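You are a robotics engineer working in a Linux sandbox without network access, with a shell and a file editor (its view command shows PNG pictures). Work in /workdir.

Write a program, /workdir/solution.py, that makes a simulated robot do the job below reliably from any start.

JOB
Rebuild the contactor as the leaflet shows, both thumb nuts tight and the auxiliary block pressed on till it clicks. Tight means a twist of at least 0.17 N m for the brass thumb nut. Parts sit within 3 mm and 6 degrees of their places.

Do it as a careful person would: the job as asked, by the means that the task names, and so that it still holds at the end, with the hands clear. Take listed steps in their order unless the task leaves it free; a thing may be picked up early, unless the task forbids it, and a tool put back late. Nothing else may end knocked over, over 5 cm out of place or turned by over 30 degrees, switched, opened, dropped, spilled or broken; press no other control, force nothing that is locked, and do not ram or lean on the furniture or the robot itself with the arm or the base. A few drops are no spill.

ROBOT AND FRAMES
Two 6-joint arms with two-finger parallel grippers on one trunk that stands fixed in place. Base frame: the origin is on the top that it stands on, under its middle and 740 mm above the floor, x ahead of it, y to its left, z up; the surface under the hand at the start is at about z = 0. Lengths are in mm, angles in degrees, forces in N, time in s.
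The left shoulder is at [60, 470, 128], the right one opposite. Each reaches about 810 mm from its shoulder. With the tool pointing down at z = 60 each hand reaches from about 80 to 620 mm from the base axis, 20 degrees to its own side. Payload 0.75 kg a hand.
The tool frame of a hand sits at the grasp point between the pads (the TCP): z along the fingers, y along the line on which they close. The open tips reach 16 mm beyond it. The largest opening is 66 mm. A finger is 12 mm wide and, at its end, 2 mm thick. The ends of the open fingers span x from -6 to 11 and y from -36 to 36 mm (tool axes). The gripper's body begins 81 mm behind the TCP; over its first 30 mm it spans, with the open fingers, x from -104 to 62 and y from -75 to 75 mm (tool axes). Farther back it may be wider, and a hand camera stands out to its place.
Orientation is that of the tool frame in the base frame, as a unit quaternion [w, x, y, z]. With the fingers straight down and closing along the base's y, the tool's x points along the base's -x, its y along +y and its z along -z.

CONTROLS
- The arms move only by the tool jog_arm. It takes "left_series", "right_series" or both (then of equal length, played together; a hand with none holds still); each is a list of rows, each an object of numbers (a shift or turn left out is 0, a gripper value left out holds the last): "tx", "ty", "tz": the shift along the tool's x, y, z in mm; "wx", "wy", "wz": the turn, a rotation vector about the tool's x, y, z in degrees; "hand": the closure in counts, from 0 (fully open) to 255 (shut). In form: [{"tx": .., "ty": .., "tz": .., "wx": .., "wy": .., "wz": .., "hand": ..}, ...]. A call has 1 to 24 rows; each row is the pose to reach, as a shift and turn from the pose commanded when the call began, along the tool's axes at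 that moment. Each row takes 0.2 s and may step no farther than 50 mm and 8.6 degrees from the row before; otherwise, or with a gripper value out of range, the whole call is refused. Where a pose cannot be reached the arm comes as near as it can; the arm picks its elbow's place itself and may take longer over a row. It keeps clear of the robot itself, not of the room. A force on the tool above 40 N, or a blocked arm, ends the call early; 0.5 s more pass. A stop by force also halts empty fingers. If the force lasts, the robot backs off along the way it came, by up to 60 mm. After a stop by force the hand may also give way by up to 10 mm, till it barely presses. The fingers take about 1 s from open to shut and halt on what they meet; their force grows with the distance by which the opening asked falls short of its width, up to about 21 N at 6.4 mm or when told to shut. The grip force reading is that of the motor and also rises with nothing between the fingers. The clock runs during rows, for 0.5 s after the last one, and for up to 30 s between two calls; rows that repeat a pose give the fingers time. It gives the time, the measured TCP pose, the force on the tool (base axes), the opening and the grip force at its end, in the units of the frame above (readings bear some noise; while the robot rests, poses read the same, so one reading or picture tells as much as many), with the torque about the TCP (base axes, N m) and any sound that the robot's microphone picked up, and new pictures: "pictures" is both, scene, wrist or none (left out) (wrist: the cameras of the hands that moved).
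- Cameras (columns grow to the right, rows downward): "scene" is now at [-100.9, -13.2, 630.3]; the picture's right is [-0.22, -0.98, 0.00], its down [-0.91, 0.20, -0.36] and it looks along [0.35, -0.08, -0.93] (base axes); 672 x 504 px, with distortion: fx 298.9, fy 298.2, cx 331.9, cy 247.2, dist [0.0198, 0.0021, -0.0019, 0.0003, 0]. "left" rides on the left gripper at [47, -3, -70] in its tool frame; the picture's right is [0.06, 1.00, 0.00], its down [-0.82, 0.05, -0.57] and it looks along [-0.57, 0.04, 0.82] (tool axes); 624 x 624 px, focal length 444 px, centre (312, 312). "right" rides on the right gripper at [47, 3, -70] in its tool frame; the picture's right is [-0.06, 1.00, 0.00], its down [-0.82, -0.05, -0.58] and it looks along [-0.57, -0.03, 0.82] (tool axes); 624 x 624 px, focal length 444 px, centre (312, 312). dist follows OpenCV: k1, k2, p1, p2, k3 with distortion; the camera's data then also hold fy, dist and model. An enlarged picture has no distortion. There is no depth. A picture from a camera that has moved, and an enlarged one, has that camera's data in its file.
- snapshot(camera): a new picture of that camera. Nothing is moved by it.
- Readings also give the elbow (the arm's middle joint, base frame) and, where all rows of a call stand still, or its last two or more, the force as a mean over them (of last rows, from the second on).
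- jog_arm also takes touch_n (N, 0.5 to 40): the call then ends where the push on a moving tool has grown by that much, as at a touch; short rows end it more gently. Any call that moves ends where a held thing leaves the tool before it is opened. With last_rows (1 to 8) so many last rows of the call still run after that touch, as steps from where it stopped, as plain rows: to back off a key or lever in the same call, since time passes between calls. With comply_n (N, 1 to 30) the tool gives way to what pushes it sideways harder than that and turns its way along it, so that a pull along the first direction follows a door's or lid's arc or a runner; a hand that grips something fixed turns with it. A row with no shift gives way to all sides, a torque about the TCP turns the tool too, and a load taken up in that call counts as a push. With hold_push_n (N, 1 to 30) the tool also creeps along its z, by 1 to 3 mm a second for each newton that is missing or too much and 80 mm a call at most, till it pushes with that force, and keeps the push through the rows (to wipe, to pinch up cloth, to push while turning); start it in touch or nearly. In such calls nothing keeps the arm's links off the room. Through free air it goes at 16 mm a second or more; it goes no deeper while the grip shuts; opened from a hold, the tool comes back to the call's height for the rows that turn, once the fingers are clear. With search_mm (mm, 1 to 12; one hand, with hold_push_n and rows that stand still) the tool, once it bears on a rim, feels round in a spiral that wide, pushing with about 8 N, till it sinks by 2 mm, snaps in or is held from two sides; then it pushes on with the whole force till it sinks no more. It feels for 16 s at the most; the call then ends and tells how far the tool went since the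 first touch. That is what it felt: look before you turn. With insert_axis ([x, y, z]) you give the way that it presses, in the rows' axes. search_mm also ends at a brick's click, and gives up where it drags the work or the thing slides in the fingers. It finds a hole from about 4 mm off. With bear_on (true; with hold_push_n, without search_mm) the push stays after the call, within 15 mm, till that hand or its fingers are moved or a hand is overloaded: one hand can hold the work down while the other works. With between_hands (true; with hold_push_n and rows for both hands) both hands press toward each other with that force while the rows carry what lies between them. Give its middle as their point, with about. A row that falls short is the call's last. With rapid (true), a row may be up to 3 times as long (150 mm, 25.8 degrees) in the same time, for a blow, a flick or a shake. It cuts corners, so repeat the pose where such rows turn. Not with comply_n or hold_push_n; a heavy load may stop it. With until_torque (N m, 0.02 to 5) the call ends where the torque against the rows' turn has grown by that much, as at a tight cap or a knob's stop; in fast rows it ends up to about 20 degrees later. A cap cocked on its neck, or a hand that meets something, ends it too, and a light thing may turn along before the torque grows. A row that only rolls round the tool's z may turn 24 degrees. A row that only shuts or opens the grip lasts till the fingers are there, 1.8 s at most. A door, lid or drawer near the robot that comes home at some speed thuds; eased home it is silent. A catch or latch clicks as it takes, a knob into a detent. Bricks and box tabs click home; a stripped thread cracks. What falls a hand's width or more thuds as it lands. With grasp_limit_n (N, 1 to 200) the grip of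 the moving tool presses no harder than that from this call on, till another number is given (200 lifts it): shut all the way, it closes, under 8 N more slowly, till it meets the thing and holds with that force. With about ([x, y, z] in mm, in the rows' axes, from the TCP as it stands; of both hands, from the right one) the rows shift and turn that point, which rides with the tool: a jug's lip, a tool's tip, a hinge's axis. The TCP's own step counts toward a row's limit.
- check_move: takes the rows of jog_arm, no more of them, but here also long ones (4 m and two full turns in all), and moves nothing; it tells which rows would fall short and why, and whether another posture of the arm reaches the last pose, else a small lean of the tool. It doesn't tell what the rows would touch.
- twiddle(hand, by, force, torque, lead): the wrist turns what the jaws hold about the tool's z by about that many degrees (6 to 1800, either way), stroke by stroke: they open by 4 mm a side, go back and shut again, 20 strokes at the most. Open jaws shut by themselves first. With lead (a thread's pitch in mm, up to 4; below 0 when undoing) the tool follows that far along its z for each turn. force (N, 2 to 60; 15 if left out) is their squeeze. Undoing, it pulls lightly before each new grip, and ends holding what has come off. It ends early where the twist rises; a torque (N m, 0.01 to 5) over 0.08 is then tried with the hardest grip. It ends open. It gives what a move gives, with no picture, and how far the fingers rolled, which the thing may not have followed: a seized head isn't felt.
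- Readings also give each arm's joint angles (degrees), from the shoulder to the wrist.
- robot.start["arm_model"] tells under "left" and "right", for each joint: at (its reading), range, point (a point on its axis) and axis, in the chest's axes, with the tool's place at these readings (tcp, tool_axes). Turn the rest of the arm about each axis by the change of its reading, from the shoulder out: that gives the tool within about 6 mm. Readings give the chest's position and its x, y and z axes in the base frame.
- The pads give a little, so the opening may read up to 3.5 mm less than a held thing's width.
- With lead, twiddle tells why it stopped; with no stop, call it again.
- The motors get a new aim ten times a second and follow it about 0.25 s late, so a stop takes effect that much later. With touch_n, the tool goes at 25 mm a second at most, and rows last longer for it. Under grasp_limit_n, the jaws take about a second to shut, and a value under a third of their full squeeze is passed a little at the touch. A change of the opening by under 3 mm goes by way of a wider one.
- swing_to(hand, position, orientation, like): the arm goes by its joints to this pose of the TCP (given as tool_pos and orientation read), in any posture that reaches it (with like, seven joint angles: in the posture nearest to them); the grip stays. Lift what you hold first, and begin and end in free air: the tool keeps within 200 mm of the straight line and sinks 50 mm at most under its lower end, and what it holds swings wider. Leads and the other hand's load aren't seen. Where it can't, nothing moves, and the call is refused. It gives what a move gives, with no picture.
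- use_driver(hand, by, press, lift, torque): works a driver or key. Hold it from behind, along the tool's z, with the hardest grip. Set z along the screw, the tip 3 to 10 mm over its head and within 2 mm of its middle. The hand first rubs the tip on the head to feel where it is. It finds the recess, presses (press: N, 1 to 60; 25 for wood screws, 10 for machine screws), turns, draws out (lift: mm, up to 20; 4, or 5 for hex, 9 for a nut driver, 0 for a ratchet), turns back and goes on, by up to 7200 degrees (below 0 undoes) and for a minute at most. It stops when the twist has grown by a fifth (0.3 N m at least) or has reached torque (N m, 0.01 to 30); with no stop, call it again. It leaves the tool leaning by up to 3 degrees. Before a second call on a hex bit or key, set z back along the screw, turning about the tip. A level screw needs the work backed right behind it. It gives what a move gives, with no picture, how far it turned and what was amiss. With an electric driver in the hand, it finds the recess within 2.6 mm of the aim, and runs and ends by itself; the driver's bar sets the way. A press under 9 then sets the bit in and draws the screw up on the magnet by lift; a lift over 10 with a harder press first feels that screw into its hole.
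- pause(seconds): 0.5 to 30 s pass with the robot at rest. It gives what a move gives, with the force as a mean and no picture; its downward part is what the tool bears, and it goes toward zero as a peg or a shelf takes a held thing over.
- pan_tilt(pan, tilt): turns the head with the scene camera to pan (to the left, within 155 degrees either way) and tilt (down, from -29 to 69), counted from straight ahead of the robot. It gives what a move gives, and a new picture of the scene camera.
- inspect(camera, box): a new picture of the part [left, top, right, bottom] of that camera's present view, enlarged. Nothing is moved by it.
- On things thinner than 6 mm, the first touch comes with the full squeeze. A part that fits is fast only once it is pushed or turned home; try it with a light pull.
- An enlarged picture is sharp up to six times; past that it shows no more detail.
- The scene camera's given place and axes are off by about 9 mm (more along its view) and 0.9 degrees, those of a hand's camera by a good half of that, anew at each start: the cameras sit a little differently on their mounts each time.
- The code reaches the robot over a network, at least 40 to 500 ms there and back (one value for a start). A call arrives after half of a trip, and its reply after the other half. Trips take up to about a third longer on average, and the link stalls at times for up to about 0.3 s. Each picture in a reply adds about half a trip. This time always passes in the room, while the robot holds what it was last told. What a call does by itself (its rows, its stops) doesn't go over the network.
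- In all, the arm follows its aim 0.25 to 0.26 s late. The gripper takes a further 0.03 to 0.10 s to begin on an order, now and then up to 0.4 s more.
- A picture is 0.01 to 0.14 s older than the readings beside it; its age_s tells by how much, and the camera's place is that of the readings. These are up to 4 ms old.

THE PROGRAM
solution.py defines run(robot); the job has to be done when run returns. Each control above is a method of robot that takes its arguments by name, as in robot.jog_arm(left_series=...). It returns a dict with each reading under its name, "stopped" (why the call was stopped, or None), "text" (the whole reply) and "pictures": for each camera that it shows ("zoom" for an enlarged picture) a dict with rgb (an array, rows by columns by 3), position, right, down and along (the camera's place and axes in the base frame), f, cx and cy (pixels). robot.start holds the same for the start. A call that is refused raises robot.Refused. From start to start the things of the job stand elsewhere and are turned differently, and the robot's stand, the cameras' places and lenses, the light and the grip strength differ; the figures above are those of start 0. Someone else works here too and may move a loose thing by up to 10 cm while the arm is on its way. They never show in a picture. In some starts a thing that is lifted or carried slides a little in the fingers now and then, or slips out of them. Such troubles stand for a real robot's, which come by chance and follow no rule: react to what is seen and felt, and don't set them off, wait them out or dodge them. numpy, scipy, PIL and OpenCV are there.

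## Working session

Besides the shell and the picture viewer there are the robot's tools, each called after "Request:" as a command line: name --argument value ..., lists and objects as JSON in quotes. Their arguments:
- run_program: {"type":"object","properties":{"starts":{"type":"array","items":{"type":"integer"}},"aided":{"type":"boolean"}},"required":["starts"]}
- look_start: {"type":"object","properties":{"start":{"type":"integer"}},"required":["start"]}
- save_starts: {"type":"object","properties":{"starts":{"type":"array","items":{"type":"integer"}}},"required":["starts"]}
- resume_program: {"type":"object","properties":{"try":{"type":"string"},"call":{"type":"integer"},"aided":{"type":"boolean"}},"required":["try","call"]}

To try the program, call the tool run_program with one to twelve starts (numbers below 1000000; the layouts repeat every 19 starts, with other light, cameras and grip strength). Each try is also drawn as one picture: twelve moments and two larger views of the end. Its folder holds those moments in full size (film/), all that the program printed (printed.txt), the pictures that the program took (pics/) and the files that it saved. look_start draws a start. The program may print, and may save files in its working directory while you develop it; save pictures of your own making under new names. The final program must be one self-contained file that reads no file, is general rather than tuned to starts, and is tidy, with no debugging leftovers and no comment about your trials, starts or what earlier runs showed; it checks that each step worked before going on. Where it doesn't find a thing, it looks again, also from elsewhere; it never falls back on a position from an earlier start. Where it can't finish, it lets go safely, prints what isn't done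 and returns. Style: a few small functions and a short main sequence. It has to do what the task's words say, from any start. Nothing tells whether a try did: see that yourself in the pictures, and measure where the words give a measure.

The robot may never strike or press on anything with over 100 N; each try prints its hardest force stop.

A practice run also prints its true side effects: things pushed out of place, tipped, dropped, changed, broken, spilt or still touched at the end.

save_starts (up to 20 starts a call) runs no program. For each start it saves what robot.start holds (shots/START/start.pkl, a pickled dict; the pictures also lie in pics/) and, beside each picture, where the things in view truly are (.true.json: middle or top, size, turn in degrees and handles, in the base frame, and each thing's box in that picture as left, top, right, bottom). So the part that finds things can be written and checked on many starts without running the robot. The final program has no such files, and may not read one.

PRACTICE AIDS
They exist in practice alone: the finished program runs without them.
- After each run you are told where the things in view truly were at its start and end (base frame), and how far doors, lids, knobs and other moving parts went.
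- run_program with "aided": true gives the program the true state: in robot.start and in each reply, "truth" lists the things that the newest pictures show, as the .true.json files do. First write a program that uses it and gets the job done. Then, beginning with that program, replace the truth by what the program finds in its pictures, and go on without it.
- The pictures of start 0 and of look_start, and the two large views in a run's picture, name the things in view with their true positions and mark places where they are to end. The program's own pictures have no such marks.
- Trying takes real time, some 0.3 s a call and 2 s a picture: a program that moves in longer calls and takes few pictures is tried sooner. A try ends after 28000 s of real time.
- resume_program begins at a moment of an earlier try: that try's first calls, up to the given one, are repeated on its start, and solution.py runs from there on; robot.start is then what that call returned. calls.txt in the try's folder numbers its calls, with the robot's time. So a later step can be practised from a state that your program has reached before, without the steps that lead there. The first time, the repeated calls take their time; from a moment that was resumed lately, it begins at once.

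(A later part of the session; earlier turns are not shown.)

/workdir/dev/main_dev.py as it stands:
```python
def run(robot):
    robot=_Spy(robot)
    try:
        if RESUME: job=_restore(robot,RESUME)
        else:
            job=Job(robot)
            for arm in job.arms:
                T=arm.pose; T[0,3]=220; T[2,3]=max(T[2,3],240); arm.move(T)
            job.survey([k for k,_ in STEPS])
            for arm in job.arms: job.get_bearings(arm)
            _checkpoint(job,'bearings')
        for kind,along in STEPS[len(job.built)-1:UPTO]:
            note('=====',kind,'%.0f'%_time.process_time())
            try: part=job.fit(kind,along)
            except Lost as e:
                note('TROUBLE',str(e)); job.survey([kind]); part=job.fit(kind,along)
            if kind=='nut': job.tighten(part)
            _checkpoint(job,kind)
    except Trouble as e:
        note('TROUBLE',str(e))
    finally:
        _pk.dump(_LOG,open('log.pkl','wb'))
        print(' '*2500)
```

View /tmp/m.png

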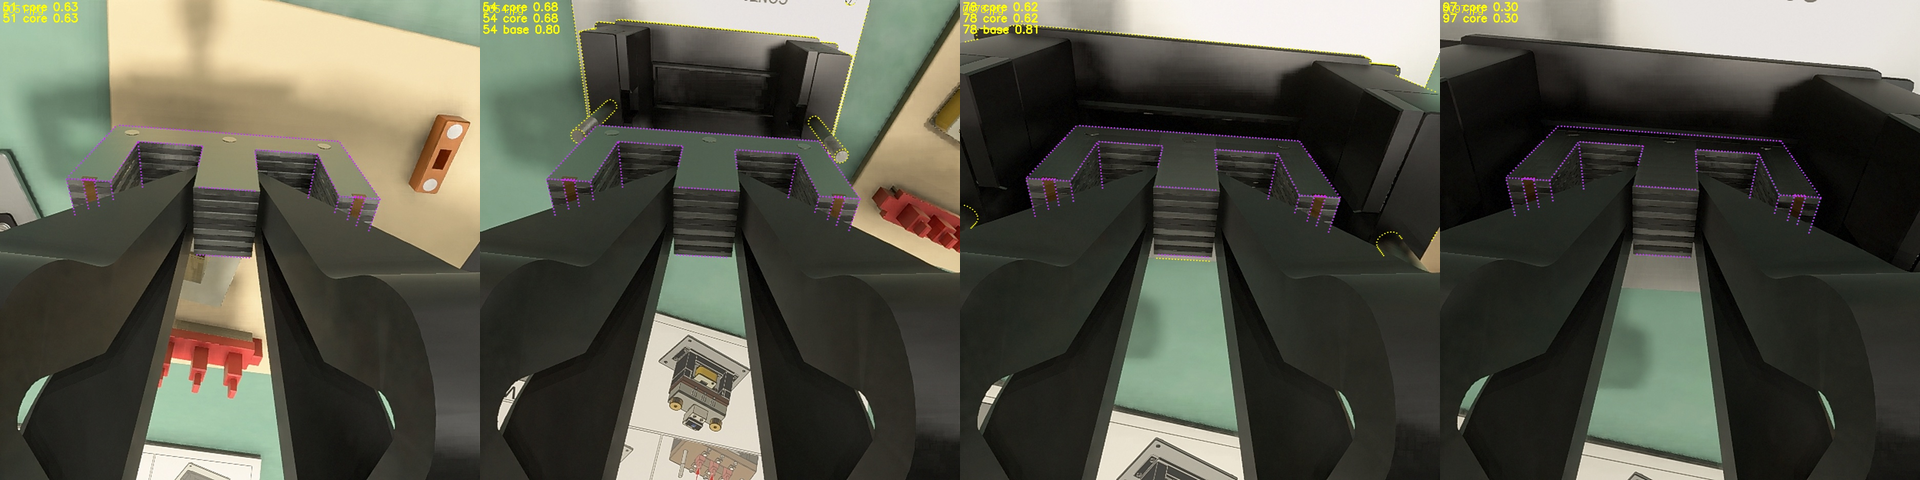

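```bash
cd /workdir; ls; wc -l dev/p*.py dev/hooks.py dev/main_dev.py; cat build.sh; cat dev/p0_head.py dev/p4_arm.py
```

```text
__pycache__
build.sh
dev
dev_v1
dev_v2
mont.py
pics
runs
shots
solution.py
start0
   76 dev/p0_head.py
   82 dev/p1_solid.py
   83 dev/p2_parts.py
  219 dev/p3_vision.py
  224 dev/p4_arm.py
   61 dev/p5_scene.py
  319 dev/p6_job.py
   63 dev/hooks.py
   23 dev/main_dev.py
 1150 total
#!/bin/bash
# usage: build.sh [main file] [python lines...]
cd /workdir; M=${1:-dev/main_dev.py}; shift
( cat dev/p[0-9]_*.py dev/hooks.py; echo "RESUME=None; UPTO=99"; for l in "$@"; do echo "$l"; done; cat $M ) > solution.py
python3 -m py_compile solution.py
import cv2
import numpy as np
from scipy.spatial.transform import Rotation

# ---------------------------------------------------------------- poses (4 x 4, mm and degrees)


def pose(shift=(0, 0, 0), turn=(0, 0, 0)):
    T = np.eye(4)
    T[:3, :3] = Rotation.from_rotvec(np.asarray(turn, float), degrees=True).as_matrix()
    T[:3, 3] = shift
    return T


def inv(T):
    out = np.eye(4)
    out[:3, :3] = T[:3, :3].T
    out[:3, 3] = -T[:3, :3].T @ T[:3, 3]
    return out


def six(T):
    """The shift and the rotation vector of a pose."""
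    return np.r_[T[:3, 3], Rotation.from_matrix(T[:3, :3]).as_rotvec(degrees=True)]


def carry(T, points):
    return np.asarray(points, float) @ T[:3, :3].T + T[:3, 3]


def adjoint(T):
    """Takes a small shift and turn from a frame at T over to the frame that T is given in."""
    R, out = T[:3, :3], np.zeros((6, 6))
    out[:3, :3] = out[3:, 3:] = R
    out[:3, 3:] = np.radians(np.cross(T[:3, 3], R.T).T)
    return out


def shifted(T, shift):
    return pose(shift) @ T


def raised(T, height):
    return shifted(T, (0, 0, height))


def norm(v):
    return np.linalg.norm(v, axis=-1)


def unit(v):
    return v / (norm(v)[..., None] + 1e-9)


def yaw_of(T):
    return np.degrees(np.arctan2(T[1, 0], T[0, 0]))


def yaw_to(start, end):
    return np.degrees(np.arctan2(end[1] - start[1], end[0] - start[0]))


def tilt_of(T):
    return np.degrees(np.arccos(np.clip(T[2, 2], -1, 1)))


def wrap(angle, period=360):
    return (angle + period / 2) % period - period / 2



def level(T):
    return pose(T[:3, 3], (0, 0, yaw_of(T)))


DOWN = pose(turn=(180, 0, 0))

# ---------------------------------------------------------------- an arm and its camera

FULL_OPENING, FINGER_TIP = 66, 16
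EASY_REACH, LONGEST_REACH = 555, 597  # from the shoulder to the wrist
DRAG = np.array([0.28, 0.6, 0.3, 0.12, 0.1, 0.25])  # how far each joint trails its command, in degrees
FLEX = [1.2, 1.2, 1.2, 0.3, 0.3, 0.3]  # the part of the tool's error that changes with the posture
ROW_KEYS = ("tx", "ty", "tz", "wx", "wy", "wz")


class Trouble(Exception):
    pass


class Arm:
    """One arm. Its poses are true ones: the readings, set right by what its camera has seen."""

    def __init__(self, robot, side):
        self.robot, self.side, self.sign = robot, side, 1 if side == "left" else -1
        model = robot.start["arm_model"][side]
        self.joints = [k for k, (low, high) in enumerate(model["range"]) if high > low]
        self.zero = np.array(model["at"])[self.joints]
        self.axes = unit(np.array(model["axis"]))[self.joints]
        self.points = np.array(model["point"])[self.joints] + robot.start["chest position"]
        self.tool = pose(np.add(model["tcp"], robot.start["chest position"]))
        self.tool[:3, :3] = Rotation.from_matrix(np.transpose(model["tool_axes"])).as_matrix()
        self.errors = np.zeros(15)  # of the six joints' readings, of the shoulder's place, and the flex
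        self.doubt = spread([1, 0.8, 0.8, 3, 3, 4, 3, 3, 2] + FLEX)
        self.slack, self.clicks = np.zeros(6), 0
        self.held, self.load, self.held_width = None, None, 0  # the part in the fingers and its pose on the tool
        self.read(robot.start)
        self.looked_from = self.q
        self.mount = self.find_mount(View(robot.start["pictures"][side]))

    def chain(self, q):
        """The tool's pose at these joint angles, and its motion along its own axes for a degree of each."""
        T, motions = np.eye(4), []
        turns = Rotation.from_rotvec(self.axes * (q - self.zero)[:, None], degrees=True).as_matrix()
        for axis, point, R in zip(self.axes, self.points, turns):
            motions.append((T[:3, :3] @ axis, carry(T, point)))
            T = T @ np.block([[R, (point - R @ point)[:, None]], [np.zeros(3), 1]])
        T = T @ self.tool
        axes, points = np.transpose(motions, (1, 0, 2))
        return T, np.hstack([np.radians(np.cross(axes, T[:3, 3] - points)) @ T[:3, :3], axes @ T[:3, :3]]).T

    def solve(self, T, q):
        for _ in range(30):
            now, jac = self.chain(q)
            step = np.linalg.solve(jac, six(inv(now) @ T))
            q = q + step / max(1, abs(step).max() / 20)
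            if abs(step).max() < 1e-3:
                break
        return q

    def pose_at(self, q):
        joints, place, *flex = np.split(self.errors, (6, 9, 12))
        return shifted(self.chain(q + joints)[0], place) @ pose(*flex)

    def angles_for(self, T, q):
        joints, place, *flex = np.split(self.errors, (6, 9, 12))
        return self.solve(shifted(T @ inv(pose(*flex)), -place), q + joints) - joints

    @property
    def pose(self):
        return self.pose_at(self.q)

    def read(self, reply):
        w, x, y, z = reply[self.side + "_orientation"]
        told = pose(reply[self.side + "_tool_pos"], Rotation.from_quat([x, y, z, w]).as_rotvec(degrees=True))
        self.q = self.solve(told, np.array(reply[self.side + "_joint angles"])[self.joints])
        self.opening, self.force = reply[self.side + "_width"], np.array(reply[self.side + "_contact_force"])
        self.twist = told[:3, 2] @ reply[self.side + "_moment"]
        return reply

    def find_mount(self, view):
        """The camera's true pose on the tool, from where it sees the fingers."""
        told = inv(view.told) @ self.pose
        starts = [shifted(told, (0, 0, z)) for z in (-8, -4, 0, 4, 8)]
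        fingers = [(finger_shape(self.opening, "finger"), np.eye(4))]
        return inv(locate(view, fingers, told, [4, 4, 4, 0.5, 0.5, 0.5], starts=starts)[0])

    def jog(self, rows, **options):
        reply = self.read(self.robot.jog_arm(**{self.side + "_series": rows}, **options))
        self.clicks += "click" in reply["text"]
        if reply["stopped"]:
            self.slack = np.zeros(6)
        if self.held and self.opening < self.held_width - 3:
            part, self.held.pose, self.held = self.held, self.pose @ self.load, None
            raise Trouble(f"the {part.kind} left the fingers")
        return reply

    def follow(self, path, slack, **options):
        """Runs through joint angles, with the commands leading them by slack. False if it was stopped."""
        start = self.chain(self.q + self.slack)[0]
        rows = [dict(zip(ROW_KEYS, six(inv(start) @ self.chain(q + slack)[0]).tolist())) for q in path]
        try:
            stopped = self.jog(rows, **options)["stopped"]
        except Trouble:
            self.slack = np.zeros(6)
            raise
        if not stopped:
            self.slack = path[-1] + slack - self.q
        return not stopped

    def to_wrist(self, T):
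        """From the shoulder to the wrist, with the tool at this pose."""
        return carry(T @ inv(self.tool), self.points[4]) - self.points[1]

    def move(self, goal, speed=150):
        """Goes straight to a pose through free air, at about this many mm a second."""
        if not 100 < norm(self.to_wrist(goal)) < LONGEST_REACH:
            raise Trouble(f"the {self.side} arm can't reach so far")
        start, first, last = self.pose, self.q, self.angles_for(goal, self.nearest_roll(goal))
        count = int(np.ceil(1.4 * max(norm(goal[:3, 3] - start[:3, 3]) / (0.2 * speed), abs(last - first).max() / 6.5,
                                      norm(six(inv(start) @ goal)[3:]) / 6.5, 0.5)))
        path = []
        for t in np.arange(1, count + 1) / count:
            t -= 0.05 * np.sin(2 * np.pi * t)
            q = first + t * (last - first)
            T = self.pose_at(q)
            T[:3, 3] = start[:3, 3] + t * (goal[:3, 3] - start[:3, 3])
            path.append(self.angles_for(T, q))
        for k in range(0, count, 24):
            part, before = path[k:k + 24], self.q
            ending = part[-1] - (part[-4] if len(part) > 6 else before)
            slack = np.where(abs(ending) > 0.3, np.sign(ending) * DRAG, np.clip(self.slack, -2 * DRAG, 2 * DRAG))
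            if not self.follow(part, slack):
                raise Trouble(f"the {self.side} arm met something")
            self.slack = np.where(abs(self.q - before) > 2, slack, self.slack)

    def go_home(self):
        """Parks the hand on its own side, where it hides nothing from the head."""
        self.move(pose((190, 260 * self.sign, 200), (0, 0, 90 * self.sign)) @ DOWN)

    def rise(self, height, speed=100):
        """Goes straight up till the TCP is at this height."""
        if height > self.pose[2, 3] + 2:
            self.move(raised(self.pose, height - self.pose[2, 3]), speed)

    def draw_up(self, height):
        """Lifts the tool slowly and straight, as out of a socket."""
        path = [self.angles_for(raised(self.pose, z), self.q) for z in np.arange(1, height + 0.5)]
        lifting = (abs(path[-1] - self.q) > 0.01 * height) * (0, 1, 1, 0, 1, 0)
        if not self.follow(path, np.where(lifting, np.sign(path[-1] - self.q) * DRAG, self.slack)):
            raise Trouble(f"the {self.side} hand is caught")

    def sink(self, goal, preload=5, within=99.0, play=0.0):
        """Lowers the tool to a pose in small steps and steers at each, except for the first mm of play.
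        It waits where it is farther aside than a funnel that ends within so many mm of the pose.
        False if something holds it up although the command leads by preload mm."""
        lag, stalls, waits = -3, 0, 0
        down = np.sign(self.angles_for(raised(self.pose, -1), self.q) - self.q) * (0, 1, 1, 0, 0, 0)
        slack = np.where(down * self.slack < abs(down) * DRAG, down * DRAG, self.slack)
        while stalls < 3:
            *aside, above = self.pose[:3, 3] - goal[:3, 3]
            wait = norm(aside) > within + 0.2 * max(above, 0) and waits < 12
            if above < 0.6 and not wait:
                return True
            step = 0 if wait else max(min(np.clip(above / 4, 1.5, 6), preload - lag), 0)
            target = shifted(goal, (*np.multiply(aside, min(1, play / norm(aside))), above))
            aim = self.angles_for(target, self.q)
            lower = self.angles_for(raised(target, -step), aim) - aim
            if not self.follow([self.q + (0.6 if wait or lag < 2.5 else 0) * (aim - self.q) + lower], slack):
                return False
            sunk = above - (self.pose[2, 3] - goal[2, 3])
            lag = 0 if sunk > max(0.7 * step, 1) else lag + step - sunk
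            slack, stalls, waits = self.slack, stalls + (step < 0.5 and not wait), waits + wait
            note("  sink", inv(goal) @ self.pose, lag, self.force, wait)
        return False

    def nearest_roll(self, goal):
        """The present joint angles, with the arm and the wrist turned toward a pose."""
        q, shoulder = self.q.copy(), self.points[0]
        for joint, angle in ((0, lambda T: yaw_to(shoulder, T[:3, 3])), (5, yaw_of)):
            now, jac = self.chain(q)
            q[joint] = wrap(q[joint] + wrap(angle(goal) - angle(now)) * np.sign(now[2, :3] @ jac[3:, joint]))
        return q

    def settle(self, goal, within=2.0):
        """Goes to a pose and corrects till the tool rests within so many mm of it."""
        for _ in range(5):
            self.move(goal, 120)
            miss = self.pose[:3, 3] - goal[:3, 3]
            if norm(miss[:2]) < within and abs(miss[2]) < 3:
                break

    def roll(self, angle, step=22, **options):
        """Turns the wrist alone, by so many degrees a row. False if it was stopped."""
        count, aim = int(abs(angle) / step) + 1, self.q + self.slack + (0, 0, 0, 0, 0, angle)
        stopped = self.jog([dict(wz=angle * min(k / count, 1)) for k in range(1, count + 2)], **options)["stopped"]
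        if not stopped:
            self.slack = aim - self.q
        return not stopped

    def grip(self, opening):
        self.held = None
        self.jog([dict(hand=float(np.clip(255 * (1 - opening / FULL_OPENING), 0, 255)))] * 2)

    def look(self):
        """A picture, with the camera's pose (eye), the doubt about that, and what the hand itself hides."""
        view = View(self.jog([dict(tx=0)], pictures="wrist")["pictures"][self.side])
        kept = np.r_[np.ones(9), np.full(6, np.exp(-(2 + norm(self.q - self.looked_from)) / 60))]
        self.errors, self.looked_from = self.errors * kept, self.q
        self.doubt = self.doubt * np.outer(kept, kept) + spread([0] * 9 + FLEX) * (1 - kept ** 2)
        view.hidden = [(finger_shape(self.opening - 1), inv(self.mount))]
        self.stamp(view)
        return view

    def stamp(self, view):
        jac = self.sensitivity()
        view.eye, view.doubt = self.pose @ self.mount, jac @ self.doubt @ jac.T

    def sensitivity(self):
        """How the camera moves, along its own axes, with each of the errors."""
        T, jac = self.chain(self.q + self.errors[:6])
        return adjoint(inv(self.mount)) @ np.hstack([jac, np.vstack([T[:3, :3].T, np.zeros((3, 3))]), np.eye(6)])

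    def learn(self, view, eye, doubt):
        """Takes in the camera's pose as a picture showed it, and the doubt that is left about it."""
        gain = self.doubt @ self.sensitivity().T @ np.linalg.inv(view.doubt)
        for _ in range(4):
            self.errors += gain @ six(inv(self.pose @ self.mount) @ eye)
        self.doubt -= gain @ (view.doubt - doubt) @ gain.T
        self.stamp(view)
```

```bash
cd /workdir; cat dev/p6_job.py
```

```text
# ---------------------------------------------------------------- the job

# How a part is held: the fingertips' height over its foot, its width between the pads, the hand's turn and leans.
LEANS = range(-15, 21, 5)
GRIPS = dict(core=(17, 13.9, 90, [0]), coil=(8, 48, 0, [15]), armature=(17.5, 12.9, 0, LEANS), deck=(0, 55.6, 0, LEANS),
             bridge=(0, 33.9, 0, LEANS), hood=(5, 43, 0, LEANS), nut=(7.5, 23, 0, LEANS), block=(10, 41.4, 0, LEANS))
# Where it is put: the part that guides it, its height over that one's foot, and how far it slides on.
SEATS = dict(core=("base", 13, 6.5), coil=("core", 12, 24), armature=("base", 53, 16.5), deck=("base", 69.9, 43.1),
             bridge=("armature", 32.25, 9.05), hood=("base", 80, 33), nut=("base", 107.3, 5.7),
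             block=("hood", 21.1, 6.6))
STEPS = ([("core", 0), ("coil", 0), ("armature", 0), ("deck", 0)] + [("bridge", x) for x in POSTS] + [("hood", 0)]
         + [("nut", x) for x in STUDS] + [("block", 0)])
CLEAR = 128  # a height above the studs
NUT_SEAT, NUT_TWIST = 101.7, 0.3
TRIES = [(0, 0), (0, 0), (1.2, 0), (-1.2, 0), (0, 1.2), (0, -1.2)]


class Lost(Trouble):
    """A thing is not where it was taken to be."""


class Part:
    def __init__(self, kind, T):
        self.kind, self.shape, self.pose = kind, SHAPES[kind], T


def hold_of(kind, lean=0):
    """The tool's pose in the frame of a part that it holds."""
    height, _, turn, _ = GRIPS[kind]
    tips = pose((0, 0, height + 5 * abs(np.sin(np.radians(lean)))), (0, 0, turn)) @ DOWN
    return tips @ pose(turn=(0, lean, 0)) @ pose((-2.5, 0, -FINGER_TIP))


def strain(arm, kind, T):
    """How ill a pose of the tool suits the arm: the elbow far back, the arm stretched, or the wrist rolled far."""
    wrist = arm.to_wrist(T)
    roll = abs(wrap(yaw_of(T) - (180 if GRIPS[kind][2] else yaw_to(T[:3, 3], arm.points[0]))))
    return (max(200 - norm(wrist[:2]), 0) + 2 * max(norm(wrist) - EASY_REACH, 0)
            + roll * (0.15 if kind == "nut" and roll < 130 else 2))


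def facing(arm, kind, T, hold, lift=0):
    """Of the poses in which a part looks as in T, the one that suits the arm best with this hold."""
    ways = [T @ pose(turn=(0, 0, turn)) for turn in range(0, 360, 10 if kind == "nut" else 180)]
    return min(ways, key=lambda way: strain(arm, kind, raised(way @ hold, lift)))


def best_hold(arm, part, seat):
    """The hold whose lean suits the arm best, both at the part and over its seat."""
    def cost(lean):
        hold, places = hold_of(part.kind, lean), (part.pose, raised(seat, CLEAR - seat[2, 3]))
        return abs(lean) + sum(strain(arm, part.kind, facing(arm, part.kind, T, hold) @ hold) for T in places)
    return hold_of(part.kind, min(GRIPS[part.kind][3], key=cost))


def group(parts):
    return [(part.shape, inv(parts[0].pose) @ part.pose) for part in parts]


def find(view, parts, sigma, others=()):
    """Fits parts that belong together. Gives the first one's pose in the camera's frame, its covariance
    and the quality of the fit."""
    prior = inv(view.eye) @ parts[0].pose
    over = adjoint(inv(prior))
    doubt = spread(sigma) + over @ view.doubt @ over.T
    turns = np.sqrt(doubt[5, 5]) * np.array([-1, 0, 1]) if doubt[5, 5] > 4 else [0]
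    starts = [prior @ pose(turn=(0, 0, turn)) for turn in turns]
    others = view.hidden + [(part.shape, inv(view.eye) @ part.pose) for part in others if part not in parts]
    return locate(view, group(parts), prior, doubt, others, starts)


class Job:
    def __init__(self, robot):
        self.robot = robot
        self.arms = [Arm(robot, side) for side in ("left", "right")]
        self.base, self.built, self.loose = None, [], []

    # Seeing

    def survey(self, wanted):
        """Finds the contactor and the wanted loose parts from the head, with the arms out of the way."""
        for arm in self.arms:
            arm.go_home()
        for pan in (0, 20, -20):
            view = overview(self.robot, pan)
            self.find_contactor(view)
            for kind in set(wanted):
                hits = search(view, [(SHAPES[kind], np.eye(4))], TABLE, [0] if kind == "nut" else range(0, 180, 12))
                note("search", kind, [(round(score, 2), six(T)[[0, 1, 2, 5]]) for score, T in hits[:4]])
                self.loose = [part for part in self.loose if part.kind != kind]
                self.loose += [Part(kind, T) for score, T in hits[:wanted.count(kind)] if score > 0.48]
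            missing = {kind for kind in wanted if sum(part.kind == kind for part in self.loose) < wanted.count(kind)}
            if self.base and not missing:
                return
        raise Trouble(f"the {', '.join(missing) or 'base'} could not be found")

    def find_contactor(self, view):
        bodies = group(self.built) if self.base else [(SHAPES["base"], np.eye(4))]
        for score, T in search(view, bodies, TABLE, range(0, 180, 12))[:1]:
            T = raised(T, -T[2, 3])
            note("search base", score, T)
            if score > 0.48 and not self.base:
                self.base = Part("base", T)
                self.built.append(self.base)
            elif score > 0.48 and norm(T[:3, 3] - self.base.pose[:3, 3]) > 5:
                change = inv(self.base.pose) @ T
                self.move_contactor(pose(change[:3, 3], (0, 0, wrap(yaw_of(change), 180))))

    def move_contactor(self, change):
        change = self.base.pose @ change @ inv(self.base.pose)
        for part in self.built:
            part.pose = change @ part.pose

    def see_contactor(self, arm, view, others=()):
        """Sets the arm's pose right by where its camera sees the contactor. What the arm's errors
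        can't account for is put down to the base having slid."""
        T, cov, quality = find(view, self.built, [3, 3, 0.01, 0.01, 0.01, 1.8], others)
        if quality < 0.4:
            raise Lost("the contactor is not where it was")
        prior = inv(view.eye) @ self.base.pose
        miss, over = six(inv(prior) @ T), adjoint(inv(prior))
        doubt, slid = over @ view.doubt @ over.T + cov, spread([0.3, 0.3, 0, 0, 0, 0.15])
        note("chi", miss @ np.linalg.solve(doubt + slid, miss))
        if miss @ np.linalg.solve(doubt + slid, miss) > 25:
            slid *= 400
        slide = slid @ np.linalg.solve(doubt + slid, miss)
        self.move_contactor(pose(slide[:3], slide[3:]))
        arm.learn(view, self.base.pose @ inv(T), adjoint(T) @ cov @ adjoint(T).T)

    def see_held(self, arm, view):
        """Measures how the part lies in the fingers."""
        part, over = arm.held, adjoint(inv(arm.load) @ pose((0, 0, FINGER_TIP - 5)))
        doubt = over @ spread([1.5, 1, 2.5, 1.5, 3, 1.5]) @ over.T
        fits = [locate(view, [(part.shape, np.eye(4))], inv(arm.mount) @ arm.load, doubt * scale, view.hidden)
                for scale in (1, 8)]
        T, _, quality = fits[int(fits[1][2] > fits[0][2] + 0.05)]
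        if quality < 0.35:
            raise Trouble(f"the {part.kind} does not show in the fingers")
        arm.load = arm.mount @ T
        part.pose = arm.pose @ arm.load

    def see_part(self, view, part, sigma):
        T, _, quality = find(view, [part], sigma, self.built + self.loose)
        if quality < 0.4:
            raise Lost(f"the {part.kind} is not where it was")
        part.pose = view.eye @ T

    def get_bearings(self, arm):
        """Looks at the contactor from a few sides, which shows how far the arm's readings are off."""
        T = pose(self.base.pose[:3, 3], (0, 0, yaw_to(self.base.pose[:3, 3], arm.points[0])))
        for shift, turn in (((55, 0, 185), 0), ((30, 40, 165), 25), ((30, -40, 150), -25)):
            arm.move(T @ pose(shift, (0, 0, turn)) @ DOWN)
            self.see_contactor(arm, arm.look())
        arm.go_home()
        note("errors", arm.errors)

    # Picking and placing

    def nearest_arm(self, T):
        return min(self.arms, key=lambda arm: norm(arm.points[0, :2] - T[:2, 3]))

    def seat_of(self, kind, along):
        """The pose in which a part is put down, in the base's frame."""
        guide, height, _ = SEATS[kind]
        guide = inv(self.base.pose) @ next(part.pose for part in self.built if part.kind == guide)
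        return level(guide) @ pose((along * np.sign(guide[0, 0]), 0, height))

    def pick(self, arm, part, seat):
        hold, (tips, width, *_) = best_hold(arm, part, self.base.pose @ seat), GRIPS[part.kind]
        note("lean", hold @ inv(hold_of(part.kind)))
        part.pose = facing(arm, part.kind, part.pose, hold)
        arm.move(raised(part.pose @ hold, 55))
        self.see_part(arm.look(), part, [5, 5, 5, 0.2, 0.2, 2.5])
        arm.settle(raised(part.pose @ hold, part.shape.high[2] - tips + 12))
        self.see_part(arm.look(), part, [0.5, 0.5, 0.5, 0.2, 0.2, 1])
        arm.grip(width + 12)
        arm.sink(part.pose @ hold, 2)
        arm.load = inv(arm.pose) @ part.pose
        note("grip", arm.load @ hold)
        if (arm.load @ hold)[2, 3] > 3:
            raise Trouble(f"the fingers did not get down beside the {part.kind}")
        arm.grip(0)
        if abs(arm.opening - width) > 2.5:
            raise Trouble(f"the {part.kind} is not between the fingers")
        arm.held, arm.held_width, arm.load[1, 3] = part, arm.opening, 0
        arm.draw_up(12)
        arm.move(raised(arm.pose, 38), 60)
        self.see_held(arm, arm.look())
        note("held", arm.opening, arm.load @ hold)

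    def check_aim(self, arm, contactor=True):
        view = arm.look()
        self.see_held(arm, view)
        if contactor:
            self.see_contactor(arm, view, [arm.held])
        arm.held.pose = arm.pose @ arm.load

    def place(self, arm, part, seat):
        """Brings the held part over the contactor and lowers it onto its seat, in the base's frame."""
        slide, top = SEATS[part.kind][2], CLEAR - seat[2, 3]
        blind = part.kind in ("deck", "hood")  # they hide the contactor from the camera when right over it
        seat = inv(self.base.pose) @ facing(arm, part.kind, self.base.pose @ seat, inv(arm.load), top)

        def at(height, aside=(0, 0)):
            return self.base.pose @ seat @ pose((*aside, height)) @ inv(arm.load)

        def height():
            note("seen", inv(self.base.pose @ seat) @ arm.pose @ arm.load)
            return (inv(self.base.pose @ seat) @ arm.pose @ arm.load)[2, 3]

        arm.move(shifted(at(top + 5), (0, 150 * arm.sign, 0)))
        for aside in TRIES:
            lookouts = [at(top, (0, y)) for y in ((-55, 55) if blind else (0,))]
            arm.settle(min(lookouts, key=lambda T: norm(arm.to_wrist(T))))
            self.check_aim(arm)
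            if blind:
                arm.settle(at(top))
            elif top > slide + 20:
                arm.sink(at(slide + 12))
                self.check_aim(arm)
            arm.sink(at(slide + 4, aside), within=0.6)
            if arm.sink(at(slide - 3.5, aside), play=0.3):
                arm.sink(at(-3, aside), play=1)
            self.check_aim(arm, not blind)
            if height() < slide - 3:
                return
            arm.draw_up(12)
            arm.rise(at(top)[2, 3], 60)
        raise Trouble(f"the {part.kind} would not go in")

    def let_go(self, arm):
        arm.grip(arm.opening + 10)
        arm.move(raised(arm.pose, 25), 40)
        arm.rise(CLEAR + 25, 80)
        arm.grip(FULL_OPENING)

    def check_seated(self, arm, part, seat):
        view = arm.look()
        self.see_contactor(arm, view, [part])
        self.see_part(view, part, [1, 1, 2, 1, 1, 1])
        miss = inv(self.base.pose @ seat) @ part.pose
        note("seated", miss)
        if norm(miss[:2, 3]) > 2.5 or miss[2, 3] > 2 or tilt_of(miss) > 4:
            raise Trouble(f"the {part.kind} is not on its seat")
        self.loose.remove(part)
        self.built.append(part)

    def press_home(self, arm):
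        """Pushes the held block down, a little harder each time, till it clicks."""
        clicks = arm.clicks
        for _ in range(20):
            arm.follow([arm.angles_for(raised(arm.pose, -1.5), arm.q)], arm.slack)
            note("press", arm.pose[:3, 3], arm.force, arm.clicks)
            if arm.clicks > clicks or arm.force[2] > 32:
                break
        _tr(self.robot, "pressed", "aux", "base", "hood")
        arm.follow([arm.q], np.zeros(6))

    def fit(self, kind, along):
        part = next(part for part in self.loose if part.kind == kind)
        arm, seat = self.nearest_arm(part.pose), self.seat_of(kind, along)
        self.pick(arm, part, seat)
        self.place(arm, part, seat)
        if kind == "block":
            self.press_home(arm)
        self.let_go(arm)
        self.check_seated(arm, part, seat)
        arm.go_home()
        return part

    # Tightening

    def over_nut(self, arm, nut, tips):
        """The tool's pose at the start of a stroke, with the fingertips so far over the nut's foot."""
        toward = yaw_to(nut.pose[:3, 3], arm.points[0])
        return pose(nut.pose[:3, 3], (0, 0, toward + 70)) @ pose((-0.3, 0, tips + FINGER_TIP)) @ DOWN

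    def see_nut(self, arm, nut):
        view = arm.look()
        self.built.remove(nut)
        before = inv(self.base.pose) @ nut.pose
        self.see_contactor(arm, view, [nut])
        nut.pose = self.base.pose @ before
        self.see_part(view, nut, [0.5, 0.5, 1, 0.1, 0.1, 0.01])
        nut.pose = level(nut.pose)
        self.built.append(nut)
        note("nut", inv(self.base.pose) @ nut.pose, inv(self.over_nut(arm, nut, 5)) @ arm.pose, arm.slack)

    def tighten(self, nut):
        arm = self.nearest_arm(nut.pose)
        arm.grip(36)
        arm.move(shifted(self.over_nut(arm, nut, 40), (0, 120 * arm.sign, 0)))
        arm.settle(self.over_nut(arm, nut, 30))
        for _ in range(30):
            self.see_nut(arm, nut)
            miss = (inv(arm.pose) @ self.over_nut(arm, nut, 5))[:3, 3]
            if abs(miss[0]) > 1.3 or abs(miss[1]) > 2 or miss[2] > 2.5:
                arm.sink(self.over_nut(arm, nut, 5), 3, within=0.8)
                continue
            arm.grip(0)
            start = arm.q[5]
            free = arm.roll(135, 6, until_torque=0.1)
            note("rolled", arm.q[5] - start, arm.twist, arm.opening, arm.force)
            if not free and nut.pose[2, 3] < NUT_SEAT + 1.5:
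                _tr(self.robot, "stop", "nut", "base")
                for _ in range(16):
                    arm.roll(2)
                    note("test", arm.q[5] - start, arm.slack[5], arm.twist, arm.opening, arm.force)
                    _tr(self.robot, "test", "nut", "base")
                    if arm.twist < -0.4:
                        break
                break
            arm.grip(36)
            arm.roll(start - arm.q[5])
        self.let_go(arm)
        _tr(self.robot, "done", "nut", "base")
        arm.go_home()
```

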